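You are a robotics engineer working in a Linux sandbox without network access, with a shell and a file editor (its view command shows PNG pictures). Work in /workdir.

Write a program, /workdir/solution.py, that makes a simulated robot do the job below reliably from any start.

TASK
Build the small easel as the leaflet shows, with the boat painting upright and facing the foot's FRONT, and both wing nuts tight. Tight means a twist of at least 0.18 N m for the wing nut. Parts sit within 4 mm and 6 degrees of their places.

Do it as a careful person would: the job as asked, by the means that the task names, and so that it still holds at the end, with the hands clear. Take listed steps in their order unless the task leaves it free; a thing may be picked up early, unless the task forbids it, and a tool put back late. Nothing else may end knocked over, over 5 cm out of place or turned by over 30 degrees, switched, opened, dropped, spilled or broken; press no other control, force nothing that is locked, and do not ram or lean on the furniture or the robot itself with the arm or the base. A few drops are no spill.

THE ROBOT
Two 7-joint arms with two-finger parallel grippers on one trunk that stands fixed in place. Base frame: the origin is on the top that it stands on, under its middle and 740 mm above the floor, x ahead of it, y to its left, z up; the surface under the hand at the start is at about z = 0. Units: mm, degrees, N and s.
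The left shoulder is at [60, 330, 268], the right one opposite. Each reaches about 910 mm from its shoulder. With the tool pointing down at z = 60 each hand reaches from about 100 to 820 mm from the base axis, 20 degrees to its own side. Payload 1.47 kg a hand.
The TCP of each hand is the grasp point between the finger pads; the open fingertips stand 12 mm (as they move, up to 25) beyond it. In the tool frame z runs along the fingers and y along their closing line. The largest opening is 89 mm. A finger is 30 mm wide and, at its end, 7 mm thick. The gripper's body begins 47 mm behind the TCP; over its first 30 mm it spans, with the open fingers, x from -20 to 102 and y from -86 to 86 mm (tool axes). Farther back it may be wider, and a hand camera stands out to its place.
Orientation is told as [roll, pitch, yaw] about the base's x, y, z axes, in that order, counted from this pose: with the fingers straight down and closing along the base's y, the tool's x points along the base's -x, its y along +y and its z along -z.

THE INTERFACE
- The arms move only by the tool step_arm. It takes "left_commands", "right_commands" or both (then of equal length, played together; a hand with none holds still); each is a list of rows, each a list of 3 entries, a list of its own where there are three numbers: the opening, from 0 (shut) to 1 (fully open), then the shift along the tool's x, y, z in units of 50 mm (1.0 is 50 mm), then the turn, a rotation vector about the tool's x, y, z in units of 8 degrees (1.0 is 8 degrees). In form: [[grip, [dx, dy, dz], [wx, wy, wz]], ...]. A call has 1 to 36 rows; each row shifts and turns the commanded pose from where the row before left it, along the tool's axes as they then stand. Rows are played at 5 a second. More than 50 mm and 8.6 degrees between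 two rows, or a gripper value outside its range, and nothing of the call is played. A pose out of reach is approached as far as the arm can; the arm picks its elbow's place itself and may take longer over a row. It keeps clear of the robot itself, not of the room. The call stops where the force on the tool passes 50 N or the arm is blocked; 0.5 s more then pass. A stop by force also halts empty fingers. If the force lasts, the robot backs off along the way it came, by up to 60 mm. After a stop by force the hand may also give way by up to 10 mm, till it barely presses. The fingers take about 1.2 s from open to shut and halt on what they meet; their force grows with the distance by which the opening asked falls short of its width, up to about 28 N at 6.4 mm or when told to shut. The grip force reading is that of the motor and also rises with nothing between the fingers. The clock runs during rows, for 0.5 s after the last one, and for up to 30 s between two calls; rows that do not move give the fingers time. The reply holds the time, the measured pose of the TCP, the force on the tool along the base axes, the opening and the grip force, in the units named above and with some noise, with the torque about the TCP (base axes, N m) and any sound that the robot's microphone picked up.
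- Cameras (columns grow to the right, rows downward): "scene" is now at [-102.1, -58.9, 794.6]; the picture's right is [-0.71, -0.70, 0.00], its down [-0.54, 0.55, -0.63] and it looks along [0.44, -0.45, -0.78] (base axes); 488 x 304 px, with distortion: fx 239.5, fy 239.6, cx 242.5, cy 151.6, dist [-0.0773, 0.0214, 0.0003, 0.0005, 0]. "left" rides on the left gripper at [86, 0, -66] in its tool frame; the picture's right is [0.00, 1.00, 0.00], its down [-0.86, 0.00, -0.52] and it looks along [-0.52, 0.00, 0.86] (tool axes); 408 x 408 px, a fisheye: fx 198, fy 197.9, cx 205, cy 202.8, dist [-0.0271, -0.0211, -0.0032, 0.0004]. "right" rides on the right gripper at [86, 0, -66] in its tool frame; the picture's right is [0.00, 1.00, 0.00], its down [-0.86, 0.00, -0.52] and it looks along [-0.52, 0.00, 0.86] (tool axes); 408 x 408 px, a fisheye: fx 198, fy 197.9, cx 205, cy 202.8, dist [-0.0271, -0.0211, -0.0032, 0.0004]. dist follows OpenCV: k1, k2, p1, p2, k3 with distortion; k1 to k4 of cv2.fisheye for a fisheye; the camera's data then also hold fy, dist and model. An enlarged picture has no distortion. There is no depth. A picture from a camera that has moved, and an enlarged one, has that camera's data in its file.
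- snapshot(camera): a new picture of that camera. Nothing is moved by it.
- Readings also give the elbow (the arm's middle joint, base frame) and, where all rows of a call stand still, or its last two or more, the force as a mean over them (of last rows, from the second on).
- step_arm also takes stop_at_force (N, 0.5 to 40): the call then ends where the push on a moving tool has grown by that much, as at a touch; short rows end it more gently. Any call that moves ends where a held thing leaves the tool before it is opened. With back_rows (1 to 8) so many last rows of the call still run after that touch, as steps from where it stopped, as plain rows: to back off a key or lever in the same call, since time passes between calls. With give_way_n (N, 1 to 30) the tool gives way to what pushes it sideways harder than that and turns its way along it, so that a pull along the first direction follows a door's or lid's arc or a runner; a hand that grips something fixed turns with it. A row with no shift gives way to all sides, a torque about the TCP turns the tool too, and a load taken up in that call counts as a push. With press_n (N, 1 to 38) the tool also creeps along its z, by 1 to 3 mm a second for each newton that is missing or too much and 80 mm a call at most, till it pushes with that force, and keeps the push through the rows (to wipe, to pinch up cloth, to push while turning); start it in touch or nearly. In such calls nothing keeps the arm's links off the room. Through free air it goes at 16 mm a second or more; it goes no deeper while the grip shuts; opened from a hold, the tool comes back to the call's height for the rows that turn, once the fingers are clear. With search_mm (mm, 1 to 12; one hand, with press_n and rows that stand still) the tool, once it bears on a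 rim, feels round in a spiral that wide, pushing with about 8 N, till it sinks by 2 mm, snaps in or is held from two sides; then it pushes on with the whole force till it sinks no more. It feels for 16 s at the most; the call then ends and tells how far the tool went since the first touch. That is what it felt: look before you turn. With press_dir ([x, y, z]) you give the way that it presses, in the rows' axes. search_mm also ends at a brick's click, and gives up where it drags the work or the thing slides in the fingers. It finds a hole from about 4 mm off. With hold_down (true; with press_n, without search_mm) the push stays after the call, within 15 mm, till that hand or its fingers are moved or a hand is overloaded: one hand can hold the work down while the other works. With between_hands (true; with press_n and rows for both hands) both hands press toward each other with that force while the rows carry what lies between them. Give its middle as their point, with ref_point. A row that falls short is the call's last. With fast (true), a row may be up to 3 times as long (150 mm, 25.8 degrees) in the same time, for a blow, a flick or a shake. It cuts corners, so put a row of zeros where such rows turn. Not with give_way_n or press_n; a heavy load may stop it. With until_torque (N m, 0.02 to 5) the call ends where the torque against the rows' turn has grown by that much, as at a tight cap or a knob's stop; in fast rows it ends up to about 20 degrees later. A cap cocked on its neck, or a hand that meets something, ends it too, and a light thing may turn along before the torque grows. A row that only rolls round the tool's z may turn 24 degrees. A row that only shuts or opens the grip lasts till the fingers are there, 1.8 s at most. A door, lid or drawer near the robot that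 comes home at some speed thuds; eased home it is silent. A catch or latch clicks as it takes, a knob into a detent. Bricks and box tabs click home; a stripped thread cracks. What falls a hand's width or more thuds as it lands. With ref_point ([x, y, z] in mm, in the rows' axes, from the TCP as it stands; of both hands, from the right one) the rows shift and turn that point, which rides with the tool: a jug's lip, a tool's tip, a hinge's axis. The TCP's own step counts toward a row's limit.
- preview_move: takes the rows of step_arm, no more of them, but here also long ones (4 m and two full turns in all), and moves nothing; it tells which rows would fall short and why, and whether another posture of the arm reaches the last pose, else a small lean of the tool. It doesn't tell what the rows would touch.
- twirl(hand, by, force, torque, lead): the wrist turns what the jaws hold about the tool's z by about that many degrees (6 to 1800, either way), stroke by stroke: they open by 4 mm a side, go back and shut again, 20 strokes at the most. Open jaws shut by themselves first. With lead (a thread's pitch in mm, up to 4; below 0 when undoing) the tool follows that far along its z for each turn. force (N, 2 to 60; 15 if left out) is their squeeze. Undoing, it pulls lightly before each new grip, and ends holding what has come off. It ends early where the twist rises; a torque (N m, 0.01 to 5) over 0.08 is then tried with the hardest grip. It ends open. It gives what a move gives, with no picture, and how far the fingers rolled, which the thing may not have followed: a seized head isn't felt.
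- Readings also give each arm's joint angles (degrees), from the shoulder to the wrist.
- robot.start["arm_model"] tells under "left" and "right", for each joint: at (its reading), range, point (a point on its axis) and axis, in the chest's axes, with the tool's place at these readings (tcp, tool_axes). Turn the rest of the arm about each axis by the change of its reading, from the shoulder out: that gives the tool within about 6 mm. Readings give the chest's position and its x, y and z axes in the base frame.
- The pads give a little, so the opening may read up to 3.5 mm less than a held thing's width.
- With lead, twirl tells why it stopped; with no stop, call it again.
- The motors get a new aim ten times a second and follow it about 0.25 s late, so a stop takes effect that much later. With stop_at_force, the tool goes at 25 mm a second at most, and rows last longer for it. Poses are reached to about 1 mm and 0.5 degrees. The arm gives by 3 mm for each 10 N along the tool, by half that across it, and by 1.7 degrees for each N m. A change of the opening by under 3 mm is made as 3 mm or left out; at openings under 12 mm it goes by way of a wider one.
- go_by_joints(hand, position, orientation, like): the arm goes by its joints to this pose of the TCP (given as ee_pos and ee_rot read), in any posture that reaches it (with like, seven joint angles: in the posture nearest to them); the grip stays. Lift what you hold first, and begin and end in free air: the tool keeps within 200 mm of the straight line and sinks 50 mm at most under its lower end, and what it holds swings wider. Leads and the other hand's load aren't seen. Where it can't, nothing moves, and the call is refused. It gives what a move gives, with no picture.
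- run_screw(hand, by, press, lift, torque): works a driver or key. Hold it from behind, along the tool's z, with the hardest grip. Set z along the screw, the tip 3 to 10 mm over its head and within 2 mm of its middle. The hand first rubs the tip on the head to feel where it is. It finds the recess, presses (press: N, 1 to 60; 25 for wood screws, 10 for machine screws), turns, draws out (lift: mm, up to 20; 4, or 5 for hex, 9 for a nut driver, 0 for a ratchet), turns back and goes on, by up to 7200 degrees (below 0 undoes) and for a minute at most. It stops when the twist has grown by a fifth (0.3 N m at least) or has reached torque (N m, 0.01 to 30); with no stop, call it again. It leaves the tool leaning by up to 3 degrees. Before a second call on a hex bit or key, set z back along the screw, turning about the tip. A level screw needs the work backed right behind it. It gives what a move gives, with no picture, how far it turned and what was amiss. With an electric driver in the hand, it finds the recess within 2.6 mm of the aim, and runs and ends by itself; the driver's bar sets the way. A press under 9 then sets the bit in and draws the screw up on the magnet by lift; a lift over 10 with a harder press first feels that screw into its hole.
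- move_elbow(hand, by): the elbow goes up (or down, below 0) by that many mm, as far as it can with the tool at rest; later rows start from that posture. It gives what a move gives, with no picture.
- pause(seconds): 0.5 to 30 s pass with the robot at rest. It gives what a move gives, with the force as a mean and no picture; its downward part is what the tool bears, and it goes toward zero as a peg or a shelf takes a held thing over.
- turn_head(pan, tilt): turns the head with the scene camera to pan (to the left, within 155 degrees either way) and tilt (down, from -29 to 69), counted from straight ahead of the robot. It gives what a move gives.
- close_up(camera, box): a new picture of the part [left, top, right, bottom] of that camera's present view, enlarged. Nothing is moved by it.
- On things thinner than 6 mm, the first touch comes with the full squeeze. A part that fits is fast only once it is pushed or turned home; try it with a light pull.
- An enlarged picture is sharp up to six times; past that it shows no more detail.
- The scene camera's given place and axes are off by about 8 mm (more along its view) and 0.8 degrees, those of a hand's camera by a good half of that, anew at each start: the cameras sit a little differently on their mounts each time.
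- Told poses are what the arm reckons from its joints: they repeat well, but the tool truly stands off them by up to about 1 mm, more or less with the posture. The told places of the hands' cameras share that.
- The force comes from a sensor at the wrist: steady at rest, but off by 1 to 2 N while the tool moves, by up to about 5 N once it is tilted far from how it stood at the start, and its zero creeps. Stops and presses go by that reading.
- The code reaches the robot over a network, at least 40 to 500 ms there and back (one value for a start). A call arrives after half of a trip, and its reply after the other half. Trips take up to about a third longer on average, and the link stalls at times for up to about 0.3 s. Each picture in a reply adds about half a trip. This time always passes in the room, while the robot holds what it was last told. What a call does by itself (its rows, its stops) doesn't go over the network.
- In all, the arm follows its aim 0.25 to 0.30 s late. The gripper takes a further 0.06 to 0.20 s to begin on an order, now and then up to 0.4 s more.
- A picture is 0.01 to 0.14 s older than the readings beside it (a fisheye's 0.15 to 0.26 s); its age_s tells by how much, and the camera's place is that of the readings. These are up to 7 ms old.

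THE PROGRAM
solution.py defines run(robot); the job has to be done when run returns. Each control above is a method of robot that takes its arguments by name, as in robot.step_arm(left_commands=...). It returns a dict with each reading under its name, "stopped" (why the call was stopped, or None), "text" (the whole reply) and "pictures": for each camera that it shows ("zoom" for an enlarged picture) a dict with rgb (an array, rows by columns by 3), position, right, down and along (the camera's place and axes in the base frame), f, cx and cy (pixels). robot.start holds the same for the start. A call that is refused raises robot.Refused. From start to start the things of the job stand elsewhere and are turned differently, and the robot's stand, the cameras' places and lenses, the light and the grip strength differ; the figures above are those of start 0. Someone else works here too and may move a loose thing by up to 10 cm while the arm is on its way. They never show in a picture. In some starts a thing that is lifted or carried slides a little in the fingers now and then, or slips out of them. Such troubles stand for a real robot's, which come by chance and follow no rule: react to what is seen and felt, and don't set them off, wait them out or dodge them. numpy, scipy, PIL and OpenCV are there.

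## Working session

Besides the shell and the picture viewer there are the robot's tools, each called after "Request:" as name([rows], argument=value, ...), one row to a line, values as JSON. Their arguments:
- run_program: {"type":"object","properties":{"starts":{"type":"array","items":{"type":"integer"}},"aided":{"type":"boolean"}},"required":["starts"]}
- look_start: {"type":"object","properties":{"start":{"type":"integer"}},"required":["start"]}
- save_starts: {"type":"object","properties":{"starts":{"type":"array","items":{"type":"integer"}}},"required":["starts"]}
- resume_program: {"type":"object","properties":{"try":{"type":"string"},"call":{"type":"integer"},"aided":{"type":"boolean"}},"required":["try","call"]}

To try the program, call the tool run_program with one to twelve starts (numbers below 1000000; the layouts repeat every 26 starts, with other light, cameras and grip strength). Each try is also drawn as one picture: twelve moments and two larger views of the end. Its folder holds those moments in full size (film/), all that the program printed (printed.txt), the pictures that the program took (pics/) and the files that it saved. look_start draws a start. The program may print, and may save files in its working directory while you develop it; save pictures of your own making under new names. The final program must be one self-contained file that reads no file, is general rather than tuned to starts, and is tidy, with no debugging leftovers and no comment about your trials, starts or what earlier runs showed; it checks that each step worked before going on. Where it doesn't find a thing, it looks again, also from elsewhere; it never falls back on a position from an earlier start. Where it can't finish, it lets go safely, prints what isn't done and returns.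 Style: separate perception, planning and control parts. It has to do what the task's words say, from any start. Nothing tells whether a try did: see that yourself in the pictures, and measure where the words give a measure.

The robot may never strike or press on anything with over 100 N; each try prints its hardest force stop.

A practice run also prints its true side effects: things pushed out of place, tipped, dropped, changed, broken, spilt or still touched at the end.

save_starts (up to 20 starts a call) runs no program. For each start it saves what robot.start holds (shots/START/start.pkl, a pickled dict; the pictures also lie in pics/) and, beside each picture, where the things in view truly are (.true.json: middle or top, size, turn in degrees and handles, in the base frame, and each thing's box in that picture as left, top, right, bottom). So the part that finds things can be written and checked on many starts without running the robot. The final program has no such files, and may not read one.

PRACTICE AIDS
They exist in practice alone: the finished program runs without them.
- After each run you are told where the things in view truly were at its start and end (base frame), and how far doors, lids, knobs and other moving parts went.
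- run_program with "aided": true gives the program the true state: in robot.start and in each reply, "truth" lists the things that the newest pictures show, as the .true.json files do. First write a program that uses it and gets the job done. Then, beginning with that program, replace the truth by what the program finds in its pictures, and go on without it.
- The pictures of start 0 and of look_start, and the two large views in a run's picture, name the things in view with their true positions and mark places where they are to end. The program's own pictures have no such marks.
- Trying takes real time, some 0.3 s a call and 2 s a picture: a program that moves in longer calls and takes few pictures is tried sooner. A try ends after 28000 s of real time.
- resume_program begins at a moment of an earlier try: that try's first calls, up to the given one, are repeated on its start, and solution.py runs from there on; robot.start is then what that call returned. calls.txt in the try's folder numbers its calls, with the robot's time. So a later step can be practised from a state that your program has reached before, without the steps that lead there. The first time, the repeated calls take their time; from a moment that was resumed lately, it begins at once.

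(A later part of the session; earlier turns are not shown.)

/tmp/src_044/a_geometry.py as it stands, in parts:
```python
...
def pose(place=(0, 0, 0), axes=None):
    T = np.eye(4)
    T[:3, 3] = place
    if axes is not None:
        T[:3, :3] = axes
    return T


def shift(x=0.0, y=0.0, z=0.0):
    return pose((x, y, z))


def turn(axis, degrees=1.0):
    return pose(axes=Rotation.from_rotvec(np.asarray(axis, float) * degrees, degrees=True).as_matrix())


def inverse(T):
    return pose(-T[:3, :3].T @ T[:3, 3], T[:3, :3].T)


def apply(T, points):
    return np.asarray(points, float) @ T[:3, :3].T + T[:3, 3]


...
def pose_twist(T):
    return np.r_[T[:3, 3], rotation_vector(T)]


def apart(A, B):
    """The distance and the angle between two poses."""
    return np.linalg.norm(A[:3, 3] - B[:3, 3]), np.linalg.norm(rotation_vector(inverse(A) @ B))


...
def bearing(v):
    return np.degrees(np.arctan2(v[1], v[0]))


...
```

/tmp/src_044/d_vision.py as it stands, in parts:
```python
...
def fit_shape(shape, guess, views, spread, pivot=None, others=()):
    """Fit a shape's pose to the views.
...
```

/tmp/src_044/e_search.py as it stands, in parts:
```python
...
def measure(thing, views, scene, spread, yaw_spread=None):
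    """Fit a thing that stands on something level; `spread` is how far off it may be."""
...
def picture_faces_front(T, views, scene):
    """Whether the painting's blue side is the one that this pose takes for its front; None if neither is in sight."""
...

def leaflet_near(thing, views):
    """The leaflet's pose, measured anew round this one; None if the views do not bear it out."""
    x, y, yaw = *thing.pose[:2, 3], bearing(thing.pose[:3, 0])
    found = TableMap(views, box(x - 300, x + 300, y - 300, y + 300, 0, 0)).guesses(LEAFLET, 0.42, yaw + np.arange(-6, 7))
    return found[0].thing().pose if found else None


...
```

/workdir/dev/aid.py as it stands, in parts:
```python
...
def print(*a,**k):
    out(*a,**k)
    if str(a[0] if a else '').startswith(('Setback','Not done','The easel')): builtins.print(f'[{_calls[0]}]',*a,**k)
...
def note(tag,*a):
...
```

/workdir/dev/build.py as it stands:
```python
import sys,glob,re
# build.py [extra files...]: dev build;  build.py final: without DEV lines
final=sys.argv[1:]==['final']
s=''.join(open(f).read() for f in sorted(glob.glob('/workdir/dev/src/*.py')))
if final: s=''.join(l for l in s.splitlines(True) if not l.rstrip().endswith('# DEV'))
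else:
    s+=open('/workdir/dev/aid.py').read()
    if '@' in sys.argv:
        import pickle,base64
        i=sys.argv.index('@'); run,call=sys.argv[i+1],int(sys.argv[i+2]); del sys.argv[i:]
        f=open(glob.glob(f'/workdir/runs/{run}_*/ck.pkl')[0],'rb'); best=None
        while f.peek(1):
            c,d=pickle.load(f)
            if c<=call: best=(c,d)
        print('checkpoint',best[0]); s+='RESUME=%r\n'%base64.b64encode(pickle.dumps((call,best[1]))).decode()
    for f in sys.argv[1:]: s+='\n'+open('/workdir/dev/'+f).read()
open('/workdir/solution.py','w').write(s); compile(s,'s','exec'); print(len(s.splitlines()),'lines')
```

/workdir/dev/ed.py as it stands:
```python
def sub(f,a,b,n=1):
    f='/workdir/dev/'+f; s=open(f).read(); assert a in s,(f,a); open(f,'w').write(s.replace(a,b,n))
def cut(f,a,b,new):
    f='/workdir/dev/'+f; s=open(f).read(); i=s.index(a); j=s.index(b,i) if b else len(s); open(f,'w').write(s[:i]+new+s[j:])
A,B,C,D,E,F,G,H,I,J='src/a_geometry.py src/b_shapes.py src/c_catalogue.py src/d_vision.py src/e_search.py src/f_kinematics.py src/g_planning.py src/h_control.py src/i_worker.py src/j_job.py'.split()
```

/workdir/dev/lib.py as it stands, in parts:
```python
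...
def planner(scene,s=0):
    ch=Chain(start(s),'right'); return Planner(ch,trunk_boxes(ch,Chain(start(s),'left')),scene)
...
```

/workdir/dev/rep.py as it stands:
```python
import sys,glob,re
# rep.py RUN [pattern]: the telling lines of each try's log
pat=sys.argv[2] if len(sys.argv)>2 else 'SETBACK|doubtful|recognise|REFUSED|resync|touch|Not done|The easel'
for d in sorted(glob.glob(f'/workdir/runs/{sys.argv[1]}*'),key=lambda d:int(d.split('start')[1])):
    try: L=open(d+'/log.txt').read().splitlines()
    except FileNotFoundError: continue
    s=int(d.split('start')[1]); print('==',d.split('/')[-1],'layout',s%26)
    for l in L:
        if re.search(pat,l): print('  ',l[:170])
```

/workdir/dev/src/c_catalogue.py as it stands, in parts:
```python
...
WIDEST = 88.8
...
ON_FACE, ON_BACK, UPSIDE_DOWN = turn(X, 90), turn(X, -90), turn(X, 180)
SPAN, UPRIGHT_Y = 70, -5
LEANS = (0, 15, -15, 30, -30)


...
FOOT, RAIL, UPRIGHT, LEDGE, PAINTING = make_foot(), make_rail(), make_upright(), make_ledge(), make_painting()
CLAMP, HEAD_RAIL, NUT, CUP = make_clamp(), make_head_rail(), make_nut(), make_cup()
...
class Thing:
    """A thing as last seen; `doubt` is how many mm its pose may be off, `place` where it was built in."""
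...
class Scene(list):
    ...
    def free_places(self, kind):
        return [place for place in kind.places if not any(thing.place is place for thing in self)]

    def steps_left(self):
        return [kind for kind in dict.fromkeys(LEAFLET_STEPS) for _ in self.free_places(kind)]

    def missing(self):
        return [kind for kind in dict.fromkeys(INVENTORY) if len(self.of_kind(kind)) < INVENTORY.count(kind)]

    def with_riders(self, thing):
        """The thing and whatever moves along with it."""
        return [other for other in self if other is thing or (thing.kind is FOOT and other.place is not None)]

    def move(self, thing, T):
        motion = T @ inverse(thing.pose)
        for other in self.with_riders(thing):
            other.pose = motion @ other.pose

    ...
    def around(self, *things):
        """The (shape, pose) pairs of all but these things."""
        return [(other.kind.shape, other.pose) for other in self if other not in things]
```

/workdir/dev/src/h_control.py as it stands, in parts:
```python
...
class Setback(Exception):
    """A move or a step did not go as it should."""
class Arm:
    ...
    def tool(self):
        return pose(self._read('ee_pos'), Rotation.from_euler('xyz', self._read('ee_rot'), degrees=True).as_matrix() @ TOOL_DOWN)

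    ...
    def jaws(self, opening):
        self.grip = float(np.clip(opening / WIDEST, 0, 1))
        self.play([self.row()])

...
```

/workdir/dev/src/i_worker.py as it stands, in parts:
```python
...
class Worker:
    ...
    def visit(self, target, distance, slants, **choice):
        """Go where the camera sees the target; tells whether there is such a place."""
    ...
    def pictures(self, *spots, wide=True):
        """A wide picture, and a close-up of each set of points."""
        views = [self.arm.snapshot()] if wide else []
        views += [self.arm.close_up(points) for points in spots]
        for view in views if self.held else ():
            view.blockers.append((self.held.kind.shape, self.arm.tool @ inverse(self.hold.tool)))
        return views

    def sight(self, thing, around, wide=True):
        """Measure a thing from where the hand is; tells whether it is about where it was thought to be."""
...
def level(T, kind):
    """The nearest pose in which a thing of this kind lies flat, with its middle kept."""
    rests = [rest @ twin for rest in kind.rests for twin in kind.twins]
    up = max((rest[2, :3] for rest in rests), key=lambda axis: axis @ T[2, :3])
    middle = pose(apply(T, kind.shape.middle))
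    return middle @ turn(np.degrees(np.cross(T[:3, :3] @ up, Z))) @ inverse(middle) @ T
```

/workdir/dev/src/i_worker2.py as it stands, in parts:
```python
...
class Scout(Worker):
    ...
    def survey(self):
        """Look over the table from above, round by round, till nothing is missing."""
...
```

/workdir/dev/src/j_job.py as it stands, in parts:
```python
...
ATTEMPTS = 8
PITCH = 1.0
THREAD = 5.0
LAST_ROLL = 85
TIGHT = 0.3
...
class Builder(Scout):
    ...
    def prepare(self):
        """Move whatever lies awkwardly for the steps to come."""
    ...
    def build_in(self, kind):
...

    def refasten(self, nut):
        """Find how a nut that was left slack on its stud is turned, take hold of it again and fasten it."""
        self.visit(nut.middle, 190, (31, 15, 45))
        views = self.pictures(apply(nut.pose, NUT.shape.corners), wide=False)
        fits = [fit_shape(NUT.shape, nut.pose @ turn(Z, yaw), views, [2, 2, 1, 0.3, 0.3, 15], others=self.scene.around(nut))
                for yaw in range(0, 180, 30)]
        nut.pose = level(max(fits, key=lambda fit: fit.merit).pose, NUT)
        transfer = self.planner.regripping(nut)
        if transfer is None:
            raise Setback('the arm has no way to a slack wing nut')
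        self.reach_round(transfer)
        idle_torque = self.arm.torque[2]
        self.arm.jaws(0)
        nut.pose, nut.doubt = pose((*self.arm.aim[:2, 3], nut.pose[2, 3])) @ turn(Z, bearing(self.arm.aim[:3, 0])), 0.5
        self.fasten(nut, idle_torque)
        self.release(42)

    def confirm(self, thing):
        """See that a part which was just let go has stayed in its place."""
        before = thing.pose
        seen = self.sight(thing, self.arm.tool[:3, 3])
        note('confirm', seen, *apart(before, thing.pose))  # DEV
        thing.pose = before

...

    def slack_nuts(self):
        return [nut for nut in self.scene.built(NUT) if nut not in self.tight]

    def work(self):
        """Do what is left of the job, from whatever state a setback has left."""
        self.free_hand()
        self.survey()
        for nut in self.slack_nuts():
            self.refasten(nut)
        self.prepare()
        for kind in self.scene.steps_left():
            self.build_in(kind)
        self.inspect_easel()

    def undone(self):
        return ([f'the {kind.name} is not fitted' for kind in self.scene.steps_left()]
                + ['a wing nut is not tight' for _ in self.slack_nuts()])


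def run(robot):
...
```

```bash
cd /workdir/dev && python - <<'E'
from ed import *
cut(J,"    def refasten(self","        transfer = self.planner.regripping","""    def refasten(self, nut):
        \"\"\"Take hold again of a nut that was left slack on its stud, and fasten it.\"\"\"
""")
cut(J,"    def confirm(self","    def slack_nuts","""    def confirm(self, part):
        \"\"\"See that a part which was just let go has stayed in its place; if in doubt, look from all round.\"\"\"
        placed = part.pose
        seen = self.sight(part, self.arm.tool[:3, 3])
        (distance, angle), part.pose = apart(placed, part.pose), placed
        note('confirm', seen, distance, angle)  # DEV
        if not seen or distance > 3:
            self.inspect_easel()

    def inspect_easel(self):
        \"\"\"Look at the easel from all round, and count as built just those parts that are seen in their places.\"\"\"
        scene, foot = self.scene, self.scene.foot
        due = [Thing(kind, foot.pose @ place, 0.5, place) for kind in scene.steps_left()[:1] if kind in scene.missing()
               for place in scene.free_places(kind)]
        built = scene.with_riders(foot)
        corners = np.vstack([apply(part.pose, part.kind.shape.corners) for part in built + due])
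        views = []
        self.arm.jaws(WIDEST)
        for way in bearing(foot.pose[:3, 1]) + np.array([45, 135, 225, 315]):
            if self.visit((corners.min(0) + corners.max(0)) / 2, 380, (50, 35), bearings=way + np.array([0, -20, 20])):
                views += self.pictures(corners)
        fit = measure(foot, views, scene, 4)
        if fit.support < 0.5:
            raise Setback('the easel is not where it was')
        scene.move(foot, level(fit.pose, FOOT))
        astray = []
        for part in [part for part in built if part is not foot] + due:
            seen = seen_in_place(part, views, scene)
            if seen is not None:
                part.pose = seen
                scene += [part] * (part in due)
            elif part in built:
                scene.remove(part)
                astray.append(part.kind.name)
        self.tight = [nut for nut in self.tight if nut.pose[2, 3] < (foot.pose @ nut.place)[2, 3] - THREAD / 2]
        if astray:
            raise Setback('out of place: ' + ', '.join(astray))

""")
cut(J,"        self.survey()\n","    def undone","""        self.survey()
        if len(self.scene.with_riders(self.scene.foot)) > 1 or self.scene.missing():
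            self.inspect_easel()
        for nut in self.slack_nuts():
            self.refasten(nut)
        self.prepare()
        for kind in self.scene.steps_left():
            self.build_in(kind)
        self.inspect_easel()
        if self.undone():
            raise Setback('the last look shows work left to do')

""")
sub(J,"THREAD = 5.0\n","")
sub(J,"PITCH = 1.0\n","")
sub(C,"SPAN, UPRIGHT_Y = 70, -5\n","SPAN, UPRIGHT_Y = 70, -5\nPITCH, THREAD = 1.0, 5.0    # how far a wing nut sinks in a turn, and in all\n")
sub(E,"def leaflet_near","""def seen_in_place(part, views, scene):
    \"\"\"The pose in which the views show a part in its place on the easel, or None if they do not.\"\"\"
    kind, seat = part.kind, scene.foot.pose @ part.place
    guesses, spread, slack = [seat], [1.5, 1.5, 1.5, 0.7, 0.7, 1], 0
    if kind is NUT:
        guesses = [shift(z=-THREAD / 2) @ seat @ turn(Z, yaw) for yaw in range(0, 180, 30)]
        spread, slack = [1.5, 1.5, 2.5, 0.3, 0.3, 15], THREAD / 2
    fit = max((fit_shape(kind.shape, guess, views, spread, others=scene.around(part)) for guess in guesses), key=lambda fit: fit.merit)
    off = np.abs(apply(fit.pose, kind.shape.middle) - apply(guesses[0], kind.shape.middle)) - slack * Z
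    backward = kind is PAINTING and picture_faces_front(fit.pose, views, scene) is False
    print('final', kind.name, len(views), round(fit.support, 2), fit.points, pose_twist(inverse(seat) @ fit.pose).round(1), backward)  # DEV
    return fit.pose if fit.support > 0.55 and off.max() < 4 and not backward else None


def leaflet_near""")
E
grep -n "is False\|blues\[0\] >" src/e_search.py; python build.py
```

```text
175:    return blues[0] > blues[1] if abs(blues[0] - blues[1]) > 0.3 else None
187:    backward = kind is PAINTING and picture_faces_front(fit.pose, views, scene) is False
2462 lines
```

```bash
cd /workdir/dev && python - <<'E'
from ed import *
sub(E,"return blues[0] > blues[1] if","return bool(blues[0] > blues[1]) if")
E
python build.py
```

```text
2462 lines
```

Request:
run_program(starts=[130,131,132,133,134,135])

```text
start 130: the program ran to its end; ended at 1633 s after 1057 calls; force stops 0; side effects: none; picture: runs/045_start130/film.png
truly, at the start (base frame, mm): easel foot middle [441.0, -492.0, 22.0], turned 25.0 degrees; notched back rail middle [219.0, -142.0, 13.0], turned -179.0 degrees; easel upright middle [452.0, -644.0, 7.0], turned 94.0 degrees; dipper cup middle [225.0, -65.0, 16.0], turned 47.0 degrees; easel upright middle [368.0, -701.0, 7.0], turned 92.0 degrees; dipper cup middle [219.0, -243.0, 16.0], turned 154.0 degrees; easel ledge middle [424.0, -778.0, 11.0], turned -3.0 degrees; small boat painting middle [331.0, -249.0, 68.0], turned 95.0 degrees; canvas clamp middle [512.0, -327.0, 11.0], turned -177.0 degrees; head rail middle [493.0, -247.0, 6.0], turned 176.0 degrees; wing nut middle [590.0, -140.0, 9.0], turned 97.0 degrees; wing nut middle [497.0, -73.0, 11.0], turned 175.0 degrees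; canvas holder middle [331.0, -249.0, 15.0], turned 95.0 degrees; leaflet middle [78.0, -636.0, 133.0], turned 84.0 degrees
truly, at the end (base frame, mm): easel foot middle [443.0, -491.0, 22.0], turned 24.0 degrees; notched back rail middle [421.0, -441.0, 17.0], turned -156.0 degrees; easel upright middle [509.0, -467.0, 125.0], turned -158.0 degrees; dipper cup middle [555.0, -463.0, 58.0], turned 72.0 degrees; easel upright middle [381.0, -524.0, 125.0], turned 23.0 degrees; dipper cup middle [348.0, -556.0, 58.0], turned 18.0 degrees; easel ledge middle [450.0, -507.0, 55.0], turned 24.0 degrees; small boat painting middle [452.0, -511.0, 116.0], turned 23.0 degrees; canvas clamp middle [448.0, -504.0, 179.0], turned 24.0 degrees; head rail middle [444.0, -495.0, 227.0], turned -156.0 degrees; wing nut middle [509.0, -467.0, 243.0], turned -148.0 degrees; wing nut middle [381.0, -524.0, 243.0], turned -146.0 degrees; leaflet middle [80.0, -636.0, 133.0], turned 83.0 degrees
[550] Setback: the wing nut is not between the fingers.
[644] Setback: the wing nut is not between the fingers.
[702] Setback: the wing nut is not between the fingers.
[761] Setback: the wing nut is not between the fingers.
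[1057] The easel is built, and both wing nuts are tight.

start 131: the program ran to its end; ended at 1338 s after 736 calls; force stops 0; side effects: none; picture: runs/045_start131/film.png
truly, at the start (base frame, mm): easel foot middle [516.0, -183.0, 22.0], turned -104.0 degrees; notched back rail middle [436.0, 148.0, 13.0], turned -39.0 degrees; easel upright middle [612.0, -310.0, 7.0], turned 134.0 degrees; dipper cup middle [122.0, -108.0, 16.0], turned -108.0 degrees; easel upright middle [671.0, -333.0, 7.0], turned 138.0 degrees; dipper cup middle [146.0, 152.0, 16.0], turned 93.0 degrees; easel ledge middle [749.0, -395.0, 11.0], turned -150.0 degrees; small boat painting middle [264.0, -117.0, 68.0], turned 99.0 degrees; canvas clamp middle [446.0, -22.0, 11.0], turned -137.0 degrees; head rail middle [340.0, 43.0, 6.0], turned -122.0 degrees; wing nut middle [263.0, 156.0, 11.0], turned -145.0 degrees; wing nut middle [259.0, 84.0, 9.0], turned -137.0 degrees; leaflet middle [395.0, -489.0, 133.0], turned 136.0 degrees; canvas holder middle [264.0, -117.0, 15.0], turned 99.0 degrees
truly, at the end (base frame, mm): easel foot middle [517.0, -182.0, 22.0], turned -104.0 degrees; notched back rail middle [570.0, -196.0, 17.0], turned -104.0 degrees; easel upright middle [495.0, -248.0, 125.0], turned 74.0 degrees; dipper cup middle [523.0, -66.0, 58.0], turned -71.0 degrees; easel upright middle [529.0, -113.0, 125.0], turned -105.0 degrees; dipper cup middle [469.0, -287.0, 58.0], turned 31.0 degrees; easel ledge middle [499.0, -178.0, 55.0], turned -104.0 degrees; small boat painting middle [496.0, -177.0, 116.0], turned -104.0 degrees; canvas clamp middle [503.0, -178.0, 179.0], turned -104.0 degrees; head rail middle [512.0, -180.0,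 227.0], turned -103.0 degrees; wing nut middle [529.0, -113.0, 243.0], turned -92.0 degrees; wing nut middle [495.0, -248.0, 243.0], turned 81.0 degrees; canvas holder middle [264.0, -117.0, 15.0], turned 99.0 degrees
[736] The easel is built, and both wing nuts are tight.

start 132: the program ran to its end; ended at 1099 s after 773 calls; force stops 0; side effects: none; picture: runs/045_start132/film.png
truly, at the start (base frame, mm): easel foot middle [462.0, -218.0, 22.0], turned 146.0 degrees; notched back rail middle [445.0, 101.0, 13.0], turned 134.0 degrees; easel upright middle [643.0, -253.0, 7.0], turned 130.0 degrees; dipper cup middle [236.0, 176.0, 16.0], turned 131.0 degrees; easel upright middle [669.0, -309.0, 7.0], turned 133.0 degrees; dipper cup middle [128.0, -48.0, 16.0], turned -88.0 degrees; easel ledge middle [679.0, -408.0, 11.0], turned -138.0 degrees; small boat painting middle [233.0, -158.0, 68.0], turned 159.0 degrees; canvas clamp middle [364.0, -23.0, 11.0], turned -161.0 degrees; head rail middle [162.0, 51.0, 6.0], turned 145.0 degrees; wing nut middle [308.0, 71.0, 11.0], turned 171.0 degrees; wing nut middle [279.0, 121.0, 11.0], turned -142.0 degrees; canvas holder middle [233.0, -158.0, 15.0], turned 159.0 degrees; leaflet middle [387.0, -536.0, 133.0], turned 142.0 degrees
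truly, at the end (base frame, mm): easel foot middle [463.0, -217.0, 22.0], turned 145.0 degrees; notched back rail middle [431.0, -263.0, 17.0], turned 146.0 degrees; easel upright middle [523.0, -253.0, 125.0], turned -36.0 degrees; dipper cup middle [382.0, -136.0, 58.0], turned 58.0 degrees; easel upright middle [408.0, -174.0, 125.0], turned 144.0 degrees; dipper cup middle [568.0, -264.0, 58.0], turned -148.0 degrees; easel ledge middle [473.0, -203.0, 55.0], turned 145.0 degrees; small boat painting middle [475.0, -200.0, 116.0], turned 145.0 degrees; canvas clamp middle [471.0, -206.0, 179.0], turned 145.0 degrees; head rail middle [465.0, -214.0, 227.0], turned 146.0 degrees; wing nut middle [523.0, -253.0, 243.0], turned 73.0 degrees; wing nut middle [408.0, -174.0, 243.0], turned -101.0 degrees
[773] The easel is built, and both wing nuts are tight.

start 133: the program ran to its end; ended at 2140 s after 1298 calls; force stops 0; side effects: none; picture: runs/045_start133/film.png
truly, at the start (base frame, mm): easel foot middle [566.0, -396.0, 22.0], turned 153.0 degrees; notched back rail middle [414.0, -114.0, 13.0], turned -143.0 degrees; easel upright middle [704.0, -473.0, 7.0], turned 132.0 degrees; dipper cup middle [243.0, -57.0, 16.0], turned -161.0 degrees; easel upright middle [741.0, -522.0, 7.0], turned 137.0 degrees; dipper cup middle [356.0, 79.0, 16.0], turned 128.0 degrees; easel ledge middle [797.0, -653.0, 11.0], turned 78.0 degrees; small boat painting middle [360.0, -324.0, 68.0], turned 97.0 degrees; canvas clamp middle [520.0, -208.0, 11.0], turned -140.0 degrees; head rail middle [492.0, -122.0, 6.0], turned -141.0 degrees; wing nut middle [329.0, -38.0, 11.0], turned -125.0 degrees; wing nut middle [444.0, 5.0, 11.0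], turned -123.0 degrees; leaflet middle [450.0, -654.0, 133.0], turned 135.0 degrees; canvas holder middle [360.0, -324.0, 15.0], turned 97.0 degrees
truly, at the end (base frame, mm): easel foot middle [567.0, -396.0, 22.0], turned 151.0 degrees; notched back rail middle [540.0, -444.0, 17.0], turned 151.0 degrees; easel upright middle [630.0, -425.0, 125.0], turned 149.0 degrees; dipper cup middle [675.0, -432.0, 58.0], turned 104.0 degrees; easel upright middle [508.0, -358.0, 125.0], turned 150.0 degrees; dipper cup middle [477.0, -323.0, 58.0], turned 56.0 degrees; easel ledge middle [575.0, -381.0, 55.0], turned 152.0 degrees; small boat painting middle [577.0, -378.0, 116.0], turned 152.0 degrees; canvas clamp middle [573.0, -384.0, 179.0], turned 151.0 degrees; head rail middle [569.0, -391.0, 227.0], turned 152.0 degrees; wing nut middle [630.0, -425.0, 243.0], turned -123.0 degrees; wing nut middle [507.0, -359.0, 243.0], turned -120.0 degrees; leaflet middle [446.0, -656.0, 133.0], turned 136.0 degrees
[573] Setback: the wing nut has gone from between the fingers.
[816] Setback: the ledge is not where it was.
[886] Setback: the ledge is not where it was.
[951] Setback: the ledge is not where it was.
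[1058] Setback: out of place: painting.
[1144] Setback: out of place: painting.
[1213] Setback: no loose painting is in sight.
[1298] Setback: out of place: painting.
[1298] Not done: the painting is not fitted.

start 134: the program ran to its end; ended at 1595 s after 1081 calls; force stops 0; side effects: none; picture: runs/045_start134/film.png
truly, at the start (base frame, mm): easel foot middle [622.0, -226.0, 22.0], turned 150.0 degrees; notched back rail middle [167.0, -131.0, 13.0], turned 43.0 degrees; easel upright middle [700.0, -360.0, 7.0], turned 134.0 degrees; dipper cup middle [256.0, 34.0, 16.0], turned -97.0 degrees; easel upright middle [739.0, -390.0, 7.0], turned 135.0 degrees; dipper cup middle [427.0, -250.0, 16.0], turned -89.0 degrees; easel ledge middle [830.0, -479.0, 11.0], turned -169.0 degrees; small boat painting middle [317.0, -178.0, 68.0], turned 138.0 degrees; canvas clamp middle [505.0, -99.0, 11.0], turned -143.0 degrees; head rail middle [442.0, -8.0, 6.0], turned -162.0 degrees; wing nut middle [377.0, 98.0, 9.0], turned -58.0 degrees; wing nut middle [318.0, 24.0, 11.0], turned -136.0 degrees; leaflet middle [386.0, -552.0, 133.0], turned 142.0 degrees; canvas holder middle [317.0, -178.0, 15.0], turned 138.0 degrees
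truly, at the end (base frame, mm): easel foot middle [622.0, -226.0, 22.0], turned 150.0 degrees; notched back rail middle [594.0, -273.0, 17.0], turned -30.0 degrees; easel upright middle [564.0, -186.0, 125.0], turned -32.0 degrees; dipper cup middle [256.0, 34.0, 16.0], turned -97.0 degrees; easel upright middle [685.0, -257.0, 125.0], turned -30.0 degrees; dipper cup middle [427.0, -250.0, 16.0], turned -89.0 degrees; easel ledge middle [631.0, -210.0, 55.0], turned 150.0 degrees; small boat painting middle [633.0, -207.0, 116.0], turned 150.0 degrees; canvas clamp middle [628.0, -214.0, 179.0], turned 149.0 degrees; head rail middle [624.0, -221.0, 227.0], turned 150.0 degrees; wing nut middle [624.0, -221.0, 244.0], turned 151.0 degrees; wing nut middle [564.0, -186.0, 243.0], turned -104.0 degrees; leaflet middle [386.0, -552.0, 133.0], turned 142.0 degrees
[629] Setback: the arm was stopped on its way: stopped (right hand): the held thing left the tool; the commanded pose is now the measured one.
[695] Setback: no loose wing nut is in sight.
[759] Setback: no loose wing nut is in sight.
[823] Setback: no loose wing nut is in sight.
[887] Setback: no loose wing nut is in sight.
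[952] Setback: no loose wing nut is in sight.
[1017] Setback: no loose wing nut is in sight.
[1081] Setback: no loose wing nut is in sight.
[1081] Not done: the wing nut is not fitted; the dipper cup is not fitted; the dipper cup is not fitted.

start 135: the program ran to its end; ended at 1421 s after 898 calls; force stops 0; side effects: none; picture: runs/045_start135/film.png
truly, at the start (base frame, mm): easel foot middle [629.0, -244.0, 22.0], turned -167.0 degrees; notched back rail middle [465.0, -4.0, 13.0], turned -131.0 degrees; easel upright middle [674.0, -458.0, 7.0], turned 136.0 degrees; dipper cup middle [290.0, -34.0, 16.0], turned 116.0 degrees; easel upright middle [788.0, -421.0, 7.0], turned 134.0 degrees; dipper cup middle [341.0, 98.0, 16.0], turned -28.0 degrees; easel ledge middle [830.0, -541.0, 11.0], turned 24.0 degrees; small boat painting middle [375.0, -197.0, 68.0], turned 120.0 degrees; canvas clamp middle [527.0, -125.0, 11.0], turned -135.0 degrees; head rail middle [493.0, -80.0, 6.0], turned -138.0 degrees; wing nut middle [437.0, 66.0, 11.0], turned -172.0 degrees; wing nut middle [348.0, -77.0, 11.0], turned -105.0 degrees; leaflet middle [442.0, -596.0, 133.0], turned 139.0 degrees; canvas holder middle [375.0, -197.0, 15.0], turned 120.0 degrees
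truly, at the end (base frame, mm): easel foot middle [631.0, -243.0, 22.0], turned -167.0 degrees; notched back rail middle [643.0, -297.0, 17.0], turned -167.0 degrees; easel upright middle [698.0, -223.0, 125.0], turned -169.0 degrees; dipper cup middle [516.0, -249.0, 58.0], turned 30.0 degrees; easel upright middle [562.0, -254.0, 125.0], turned -168.0 degrees; dipper cup middle [341.0, 98.0, 16.0], turned -28.0 degrees; easel ledge middle [627.0, -226.0, 55.0], turned -167.0 degrees; small boat painting middle [626.0, -223.0, 116.0], turned -167.0 degrees; canvas clamp middle [628.0, -230.0, 179.0], turned -167.0 degrees; head rail middle [629.0, -238.0, 227.0], turned -167.0 degrees; wing nut middle [698.0, -223.0, 243.0], turned -117.0 degrees; wing nut middle [562.0, -254.0, 243.0], turned -116.0 degrees; leaflet middle [442.0, -596.0, 133.0], turned 139.0 degrees
[722] Setback: the arm has no way to fit the dipper cup.
[747] Setback: the arm has no way to fit the dipper cup.
[773] Setback: the arm has no way to fit the dipper cup.
[798] Setback: the arm has no way to fit the dipper cup.
[823] Setback: the arm has no way to fit the dipper cup.
[848] Setback: the arm has no way to fit the dipper cup.
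[873] Setback: the arm has no way to fit the dipper cup.
[898] Setback: the arm has no way to fit the dipper cup.
[898] Not done: the dipper cup is not fitted.
```

```bash
cd /workdir/dev; python rep.py 045 'SETBACK|doubtful|REFUSED|resync|touch|hub|Not done|The easel|move |put |SLID' | cut -c1-150; grep -n "final" ../runs/045_start13[1235]/log.txt | cut -d: -f3- | awk '{print}' | tail -150 | cut -c1-120 | grep -i "paint\|cup"
```

```text
== 045_start130 layout 0
   [229] SLID#17 upright sup 0.77 n 94 [-0.03 -0.   -0.93 -0.04  1.32 -0.02]
   [536] move wing nut False 3.35 [18. 44.  0. 75.  4. 79. 10.]
   [550] SETBACK the wing nut is not between the fingers None [ 604.6 -135.3   35.4] 0.0
   doubtful dipper cup 0.7
   [630] move wing nut False 3.79 [18. 43.  0. 78.  5. 77. 13.]
   [644] SETBACK the wing nut is not between the fingers None [ 597.1 -139.4   31.3] 13.3
   [687] move wing nut False 4.02 [ 23.  34.   0.  92.  -3.  63. -16.]
   [702] SETBACK the wing nut is not between the fingers None [ 587.2 -124.9   28.8] 11.9
   [745] move wing nut False 3.0 [ 22.  26.   0. 108.   0.  46. 129.]
   [761] SETBACK the wing nut is not between the fingers None [ 569.7 -118.1   32.5] 25.2
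   doubtful dipper cup 0.69
   The easel is built, and both wing nuts are tight.
== 045_start131 layout 1
   [138] SLID#4 back rail sup 1.00 n 61 [-0.06 -0.19  0.81 -0.13  0.38  0.01]
   [297] SLID#29 painting sup 1.00 n 118 [-0.97 -0.16  1.3  -0.01  0.08 -0.15]
   resync 1.01 0.31
   resync 1.08 0.18
   [425] SLID#50 wing nut sup 1.00 n 65 [ 0.01  0.72 -0.54 -0.02  0.19  0.06]
   [503] move wing nut False 4.02 [ 69.  14.   0. 125. -12.  47. 125.]
   [527] put [ 0.04 -0.39  0.27  0.21 -0.19 -0.12] [-0.9 -0.7 -0.9]
   The easel is built, and both wing nuts are tight.
== 045_start132 layout 2
   [203] SLID#10 upright sup 0.97 n 118 [-4.8  -0.25  0.29  0.04 -0.83  0.01]
   [248] SLID#17 upright sup 0.77 n 95 [-0.08 -0.13 -0.92 -0.03  1.25  0.01]
   [323] SLID#29 painting sup 0.99 n 85 [-0.96 -0.03  2.39  0.1  -0.07  0.08]
   [329] SLID#30 painting sup 1.00 n 83 [ 0.02  0.05 -1.57 -0.04  0.37  0.1 ]
   resync 1.12 0.23
   [444] SLID#49 wing nut sup 0.96 n 52 [0.18 0.5  2.9  0.06 0.6  0.05]
   resync 1.05 0.34
   The easel is built, and both wing nuts are tight.
== 045_start133 layout 3
   resync 1.16 0.19
   resync 1.24 0.08
   [217] SLID#10 upright sup 0.97 n 119 [-0.08 -0.03  0.71 -0.15 -0.98 -0.01]
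   [222] SLID#11 upright sup 0.67 n 92 [-0.08  0.26  4.51 -0.06 -0.35 -0.  ]
   [256] SLID#16 upright sup 0.95 n 116 [-2.21  0.44  0.76 -0.01  0.27 -0.  ]
   [269] move ledge True 5.71 [-23.  68.   0.  52.  23.  20. -30.]
   resync 1.02 0.17
   [573] SETBACK the wing nut has gone from between the fingers None [328.8 -36.9  36. ] 26.0
   doubtful wing nut 0.0
   doubtful dipper cup 0.59
   resync 1.15 0.23
   [816] SETBACK the ledge is not where it was None [ 682.3 -444.6  124.1] 36.8
   [828] put [-0.08  0.67 -0.07  0.14  0.01 -0.08] [2.1 1.  1.4]
   doubtful dipper cup 0.6
   [886] SETBACK the ledge is not where it was None [ 682.1 -445.   123.5] 34.4
   [897] put [-0.35  0.05  0.15  0.12 -0.17  0.06] [2.1 1.3 1.6]
   [951] SETBACK the ledge is not where it was None [ 682.4 -445.1  124. ] 34.0
   [963] put [-0.26 -0.49  0.37 -0.09  0.16 -0.07] [2.2 0.4 1.1]
   doubtful dipper cup 0.61
   [1058] SETBACK out of place: painting None [ 566.7 -524.4  377.6] 88.8
   [1144] SETBACK out of place: painting None [ 568.  -525.1  377.4] 88.8
   [1213] SETBACK no loose painting is in sight None [ 567.4 -524.5  376.9] 88.8
   [1298] SETBACK out of place: painting None [ 568.1 -524.7  376.9] 88.8
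   Not done: the painting is not fitted.
== 045_start134 layout 4
   [116] move ledge False 2.69 [-13.  59.   0.  55.   8.  52. -27.]
   [140] put [-0.68 -0.11 -0.24 -0.09  0.05 -0.23] [ 0.  -0.6 -0.5]
   [142] move canvas clamp False 0.07 [ 28.  18.   0. 120.   0.  42.  -9.]
   [164] put [-0.17  0.3  -0.31 -0.02  0.01 -0.05] [-0.4 -0.7  0.4]
   [218] SLID#11 back rail sup 0.95 n 48 [ 0.14 -0.41 -1.78 -0.04 -2.94 -0.11]
   [329] SLID#29 ledge sup 0.72 n 260 [ 0.15 -0.45  3.77  0.1  -0.1  -0.04]
   [585] move wing nut False 2.37 [ 55.  17.   0. 125.  -8.  30.  30.]
   [611] put [-0.01 -1.19 -0.35 -0.27 -0.02  0.01] [-3.3 -2.5  0.2]
   [629] SETBACK the arm was stopped on its way: stopped (right hand): the held thing left the tool; the commanded pose is now the measured one stoppe
   doubtful dipper cup 0.53
   [695] SETBACK no loose wing nut is in sight None [ 614.3 -413.9  338.4] 88.9
   doubtful dipper cup 0.61
   [759] SETBACK no loose wing nut is in sight None [ 613.7 -412.8  338.3] 88.9
   doubtful dipper cup 0.69
   [823] SETBACK no loose wing nut is in sight None [ 613.7 -412.   338.5] 88.9
   doubtful dipper cup 0.62
   [887] SETBACK no loose wing nut is in sight None [ 613.4 -413.   338.1] 88.9
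   doubtful dipper cup 0.66
   [952] SETBACK no loose wing nut is in sight None [ 613.3 -413.4  338.2] 88.9
   doubtful dipper cup 0.62
   [1017] SETBACK no loose wing nut is in sight None [ 613.7 -412.2  338.2] 88.9
   doubtful dipper cup 0.53
   [1081] SETBACK no loose wing nut is in sight None [ 613.2 -413.1  338. ] 88.9
   Not done: the wing nut is not fitted; the dipper cup is not fitted; the dipper cup is not fitted.
== 045_start135 layout 5
   [110] move ledge False 2.34 [-20.  62.   0.  53.  29.  46. 119.]
   resync 1.19 0.2
   [136] put [-0.1  -0.46 -0.69  0.08 -0.   -0.06] [-0.6  0.8  1.7]
   [181] SLID#8 back rail sup 0.96 n 50 [ 0.24 -0.02 -0.19 -0.   -1.28  0.03]
   [218] SLID#14 upright sup 0.74 n 99 [-3.07 -0.01  0.22 -0.01  4.54  0.03]
   [253] SLID#19 upright sup 0.99 n 125 [-0.06 -0.08  0.79 -0.   -0.59 -0.  ]
   [339] SLID#32 painting sup 0.95 n 48 [-0.29 -0.4   1.   -0.05 -0.22  0.04]
   [391] SLID#39 canvas clamp sup 0.99 n 92 [-0.37 -0.32  0.78  0.    0.26  0.05]
   [438] SLID#47 head rail sup 0.95 n 65 [ 0.29 -0.06  0.6  -0.   -0.26  0.08]
   [722] SETBACK the arm has no way to fit the dipper cup None [ 496.8 -273.3  119.9] 42.4
   [747] SETBACK the arm has no way to fit the dipper cup None [ 585.  -428.1  336.7] 88.8
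   [773] SETBACK the arm has no way to fit the dipper cup None [ 585.4 -428.3  336.6] 88.8
   [798] SETBACK the arm has no way to fit the dipper cup None [ 585.2 -428.4  336.4] 88.8
   [823] SETBACK the arm has no way to fit the dipper cup None [ 585.9 -429.4  335.4] 88.8
   [848] SETBACK the arm has no way to fit the dipper cup None [ 585.8 -429.1  336.3] 88.8
   [873] SETBACK the arm has no way to fit the dipper cup None [ 585.8 -429.2  336.2] 88.8
   [898] SETBACK the arm has no way to fit the dipper cup None [ 585.9 -429.5  336.4] 88.8
   Not done: the dipper cup is not fitted.
final painting 6 0.51 313 [ 0.3 -0.2 -0.   0.1  0.2  0.9] False
final dipper cup 6 0.7 391 [ 0.3 -1.  -1.3  0.1  0.   0. ] False
final dipper cup 6 0.7 410 [ 0.9 -0.1 -1.   0.   0.1  0. ] False
final dipper cup 6 0.6 396 [ 0.1 -0.6 -0.8  0.1  0.   0. ] False
final dipper cup 6 0.66 397 [ 0.9  0.  -1.   0.   0.1  0. ] False
final painting 6 0.88 339 [-0.7 -0.3  0.  -0.1 -0.  -0.3] False
final dipper cup 6 0.68 392 [ 0.4 -1.2 -1.3  0.1  0.   0. ] False
final dipper cup 6 0.72 416 [ 0.8 -0.1 -1.   0.1  0.1  0. ] False
final painting 6 0.54 323 [ 0.3 -0.4 -0.   0.1  0.2  0.8] False
final dipper cup 6 0.64 380 [ 0.2 -1.  -1.2  0.1 -0.   0. ] False
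final dipper cup 6 0.7 410 [ 0.9 -0.1 -1.   0.   0.1  0. ] False
final painting 6 0.54 328 [ 0.  -0.3 -0.   0.1  0.3  0.8] False
final dipper cup 6 0.7 408 [ 0.2 -1.1 -1.4  0.2  0.   0. ] False
final dipper cup 6 0.7 411 [ 0.6 -0.2 -1.2  0.1  0.1  0. ] False
final painting 6 0.9 303 [-0.7 -0.6  0.  -0.1 -0.  -0.4] False
final dipper cup 6 0.65 387 [ 0.4 -1.  -1.1  0.1  0.   0. ] False
final dipper cup 6 0.71 409 [ 0.8 -0.1 -1.   0.   0.1  0. ] False
final painting 6 0.52 323 [ 0.2 -0.2 -0.   0.1  0.3  0.8] False
final painting 4 0.77 494 [-2.   2.1 -1.7 -0.4 -0.2  0.4] False
final painting 4 0.96 299 [-2.4  1.6 -0.7  0.4  0.1  0.5] False
final painting 4 0.96 285 [-2.4  1.4 -0.3  0.4  0.2  0.6] False
final dipper cup 4 0.67 312 [-0.8  1.1 -1.   0.  -0.   0. ] False
final painting 4 0.98 283 [-2.3  1.4 -0.2  0.4  0.2  0.7] False
final dipper cup 4 0.66 310 [-0.7  0.9 -0.9  0.  -0.   0. ] False
final painting 4 0.96 267 [-2.2  0.9  0.1  0.4  0.2  0.4] False
final dipper cup 4 0.65 299 [-0.4  0.3 -0.8  0.   0.   0. ] False
final painting 4 0.98 270 [-2.5  1.3 -0.1  0.4  0.2  0.5] False
final dipper cup 4 0.64 303 [-0.8  0.1 -0.8  0.1  0.   0. ] False
final painting 4 0.97 261 [-2.2  0.9  0.1  0.3  0.1  0.5] False
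final dipper cup 4 0.66 304 [-0.7  0.1 -0.4  0.1  0.  -0. ] False
final painting 4 0.91 318 [-2.1  0.8  0.1  0.3  0.1  0.6] False
final dipper cup 4 0.73 322 [-0.9  0.4 -0.4  0.1 -0.  -0. ] False
final painting 4 0.97 240 [-2.6  0.6 -0.1  0.4  0.2  0.5] False
final dipper cup 4 0.64 321 [-1.3  1.1  0.4 -0.  -0.1  0. ] False
```

View /workdir/runs/045_start134/film.png

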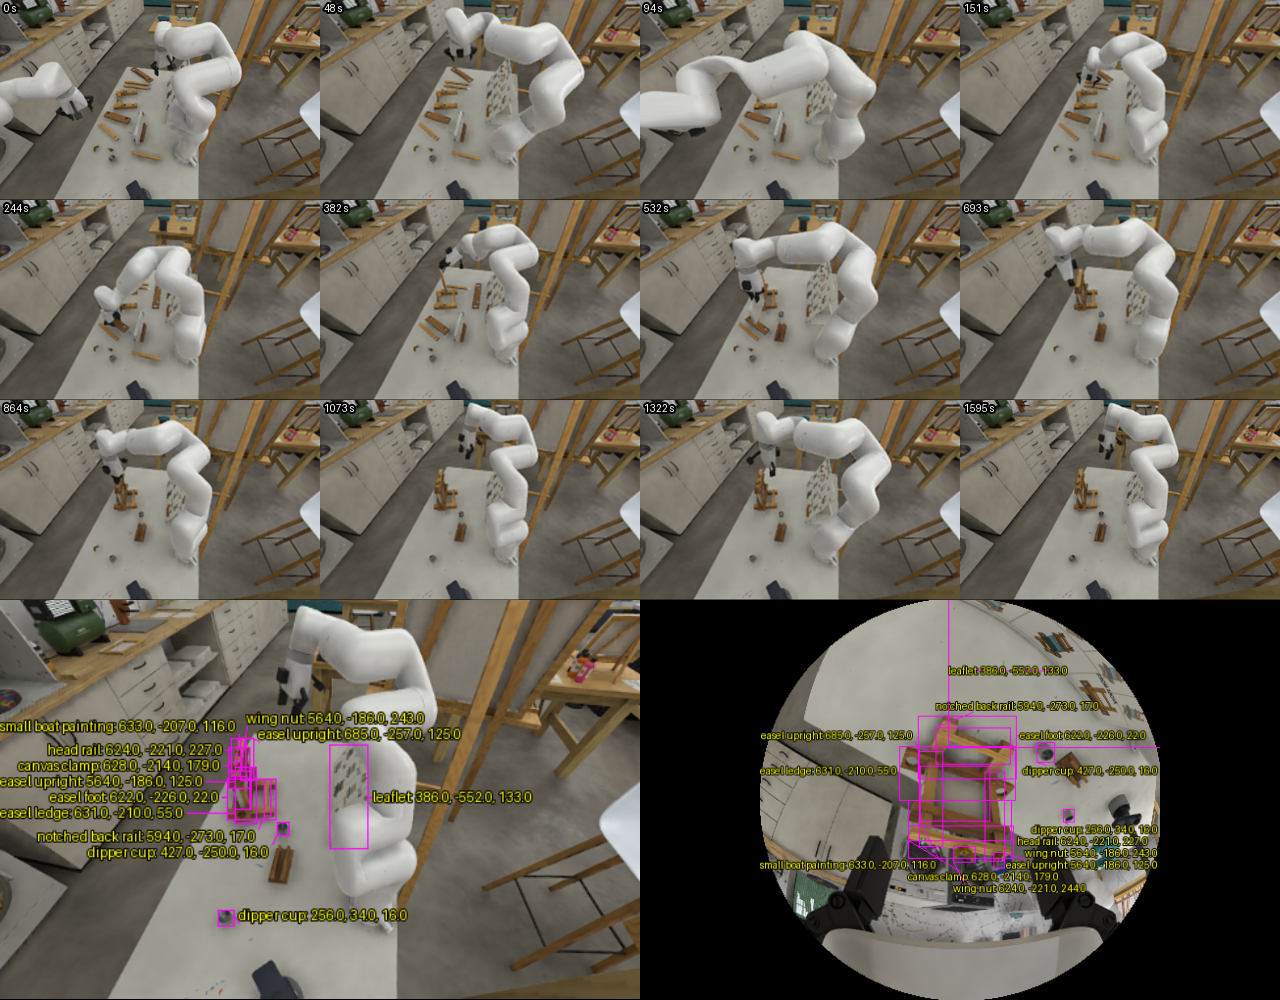

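```bash
cd /workdir/dev && grep -n -A7 "move wing nut" ../runs/045_start130/log.txt | cut -c1-170; grep -n -A12 "move wing nut" ../runs/045_start131/log.txt ../runs/045_start134/log.txt | cut -d/ -f3- | cut -c1-170; sed -n 545,551p ../runs/045_start130/calls.txt
```

```text
135:[536] move wing nut False 3.35 [18. 44.  0. 75.  4. 79. 10.]
136-[542] sight#52 wing nut sup 0.95 n 349 [-0.64 -0.23 -0.09  0.   -0.    0.48]
137-[548] sight#53 wing nut sup 1.00 n 192 [-0.35 -0.32 -0.1   0.   -0.01 -0.36]
138-[550] closed 0.0 [1.4 0.4 7.2] [ 0.8  -1.6  -5.75 -0.01  0.19 -0.34]
139-Setback: the wing nut is not between the fingers.
140-[550] SETBACK the wing nut is not between the fingers None [ 604.6 -135.3   35.4] 0.0
141-doubtful dipper cup 0.7
142-   recognise [('dipper cup', 0, 0.68)] -> none
--
154:[630] move wing nut False 3.79 [18. 43.  0. 78.  5. 77. 13.]
155-[636] sight#54 wing nut sup 0.61 n 251 [ 0.27 -0.46  0.02 -0.01  0.   -9.13]
156-[642] sight#55 wing nut sup 0.57 n 113 [-0.02  0.63 -0.14  0.    0.    8.48]
157-[644] closed 13.3 [ 1.2 -1.1  1.6] [-0.32  2.65 -1.02  2.59 -0.2   8.21]
158-Setback: the wing nut is not between the fingers.
159-[644] SETBACK the wing nut is not between the fingers None [ 597.1 -139.4   31.3] 13.3
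160-final head rail 8 0.91 1319 [-1.3  0.7  0.1 -0.1 -0.1 -0.3] False
161-final canvas clamp 8 0.87 1581 [-0.2  0.1  0.1 -0.1  0.  -0.7] False
--
168:[687] move wing nut False 4.02 [ 23.  34.   0.  92.  -3.  63. -16.]
169-[694] sight#56 wing nut sup 0.66 n 257 [ 1.29 -0.41  0.06 -0.01 -0.   -8.38]
170-[700] sight#57 wing nut sup 0.60 n 118 [ 0.22  0.07 -0.12 -0.01  0.   -4.27]
171-[702] closed 11.9 [ 0.6 -0.5 -0.6] [-0.38 -0.82  0.21 -0.71  0.01 -4.12]
172-Setback: the wing nut is not between the fingers.
173-[702] SETBACK the wing nut is not between the fingers None [ 587.2 -124.9   28.8] 11.9
174-final head rail 8 0.9 1328 [-1.3  0.7  0.1 -0.1 -0.1 -0.3] False
175-final canvas clamp 8 0.86 1588 [-0.2  0.1  0.  -0.1  0.  -0.8] False
--
182:[745] move wing nut False 3.0 [ 22.  26.   0. 108.   0.  46. 129.]
183-[753] sight#58 wing nut sup 0.76 n 283 [-0.48  0.18 -0.06  0.01 -0.    2.05]
184-[759] sight#59 wing nut sup 0.65 n 130 [ 0.09  0.16 -0.07  0.   -0.    0.66]
185-[761] closed 25.2 [ 0.1 -0.4  8.7] [-1.56 -2.02 -6.04  0.1  -0.29  0.84]
186-Setback: the wing nut is not between the fingers.
187-[761] SETBACK the wing nut is not between the fingers None [ 569.7 -118.1   32.5] 25.2
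188-doubtful dipper cup 0.69
189-   recognise [('dipper cup', 0, 0.67)] -> none
045_start131/log.txt:127:[503] move wing nut False 4.02 [ 69.  14.   0. 125. -12.  47. 125.]
045_start131/log.txt-128-[510] sight#52 wing nut sup 0.98 n 354 [ 0.14  0.72 -0.08 -0.01 -0.    0.06]
045_start131/log.txt-129-[516] sight#53 wing nut sup 1.00 n 191 [-0.11  0.2   0.08 -0.02 -0.02  0.17]
045_start131/log.txt-130-[518] closed 37.8 [ 0.4 -0.4 -0.8] [ 0.25  0.35 -0.36  0.18  0.06  0.15]
045_start131/log.txt-131-    [(1.0, 0.788, [-0.3, 0.3, 0.1]), (1.0, 0.801, [-0.3, 0.4, 0.9]), (1.0, 0.789, [-1.3, -0.2, 1.7])]
045_start131/log.txt-132-[523] hold#54 wing nut sup 1.00 n 187 [-0.29  0.39  0.28 -0.06  0.11 -0.01]
045_start131/log.txt-133-[527] put [ 0.04 -0.39  0.27  0.21 -0.19 -0.12] [-0.9 -0.7 -0.9]
045_start131/log.txt-134-[529] plan wing nut 0.0 0.34 26 [ 18.  -1.   0. 102.   0.  79. -59.] [ 10.  -7.   0. 112.   0.  75. -86.]
045_start131/log.txt-135-[535] sight#55 wing nut sup 0.97 n 290 [-0.44  0.05 -0.08 -0.    0.01 -0.14]
045_start131/log.txt-136-[541] sight#56 wing nut sup 1.00 n 150 [-0.02 -0.26 -0.01 -0.    0.02  0.11]
045_start131/log.txt-137-[543] closed 3.9 [ 0.1 -0.4 -1.2] [ 0.22  0.42 -0.36 -0.02  0.01 -0.01]
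045_start131/log.txt-138-[552] socket#57 upright sup 1.00 n 83 [-0.04  0.68 -0.6   0.05 -0.1  -0.24]
045_start131/log.txt-139-    [(1.0, 0.636, [0.0, 0.2, -0.0]), (1.0, 0.623, [-0.2, 0.5, 0.3]), (1.0, 0.677, [-1.0, 1.3, 0.5])]
--
045_start134/log.txt:146:[585] move wing nut False 2.37 [ 55.  17.   0. 125.  -8.  30.  30.]
045_start134/log.txt-147-[592] sight#58 wing nut sup 0.95 n 336 [-0.13 -1.24 -0.16  0.   -0.    0.31]
045_start134/log.txt-148-[598] sight#59 wing nut sup 0.98 n 184 [-0.26  0.02 -0.15  0.01 -0.02 -0.28]
045_start134/log.txt-149-[600] closed 38.2 [-0.2 -1.2  0.3] [ 0.13 -0.08 -0.23  0.25 -0.13 -0.29]
045_start134/log.txt-150-    [(1.0, 0.682, [-0.3, -0.1, 0.0]), (0.99, 0.695, [-0.5, -0.2, 0.3]), (1.0, 0.727, [-1.4, -0.7, 0.7])]
045_start134/log.txt-151-[607] hold#60 wing nut sup 1.00 n 177 [-0.28  0.82 -0.12 -0.22  0.03 -0.07]
045_start134/log.txt-152-[611] put [-0.01 -1.19 -0.35 -0.27 -0.02  0.01] [-3.3 -2.5  0.2]
045_start134/log.txt-153-[613] plan wing nut 0.0 0.83 26 [11. 20.  0. 75.  0. 85. 41.] [  7.  34.   0.  57.   0.  89. -84.]
045_start134/log.txt-154-[619] sight#61 wing nut sup 0.90 n 273 [ 0.48  0.4  -0.05  0.    0.    0.22]
045_start134/log.txt-155-[625] sight#62 wing nut sup 1.00 n 135 [-0.13 -0.2  -0.12 -0.02  0.   -0.08]
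045_start134/log.txt-156-[627] closed 4.0 [ 0.1 -0.6  0.1] [ 0.17 -0.27  0.02  0.02  0.1  -0.29]
045_start134/log.txt-157-Setback: the arm was stopped on its way: stopped (right hand): the held thing left the tool; the commanded pose is now the measured one.
045_start134/log.txt-158-[629] SETBACK the arm was stopped on its way: stopped (right hand): the held thing left the tool; the commanded pose is now the measured one stop
545 845.9 s pause
546 847.8 s step_arm
547 849.0 s pause
548 849.3 s close_up
549 851.2 s step_arm
550 852.4 s pause
551 854.4 s step_arm
```

```bash
cd /workdir/runs/045_start130 && python - <<'E'
import cv2,numpy as np,glob
def f(n):
    im=cv2.imread(glob.glob(f'n{n:03d}_*.jpg')[0]); 
    h=im.shape[0]; im=im[:,-h:] if im.shape[1]>1.3*h else im
    return cv2.resize(im,(400,400))
cv2.imwrite('/tmp/a.png',np.vstack([np.hstack([f(n) for n in (52,54,56,58)]),np.hstack([f(n) for n in (53,55,57,59)])]))
E
```

```text
(no output)
```

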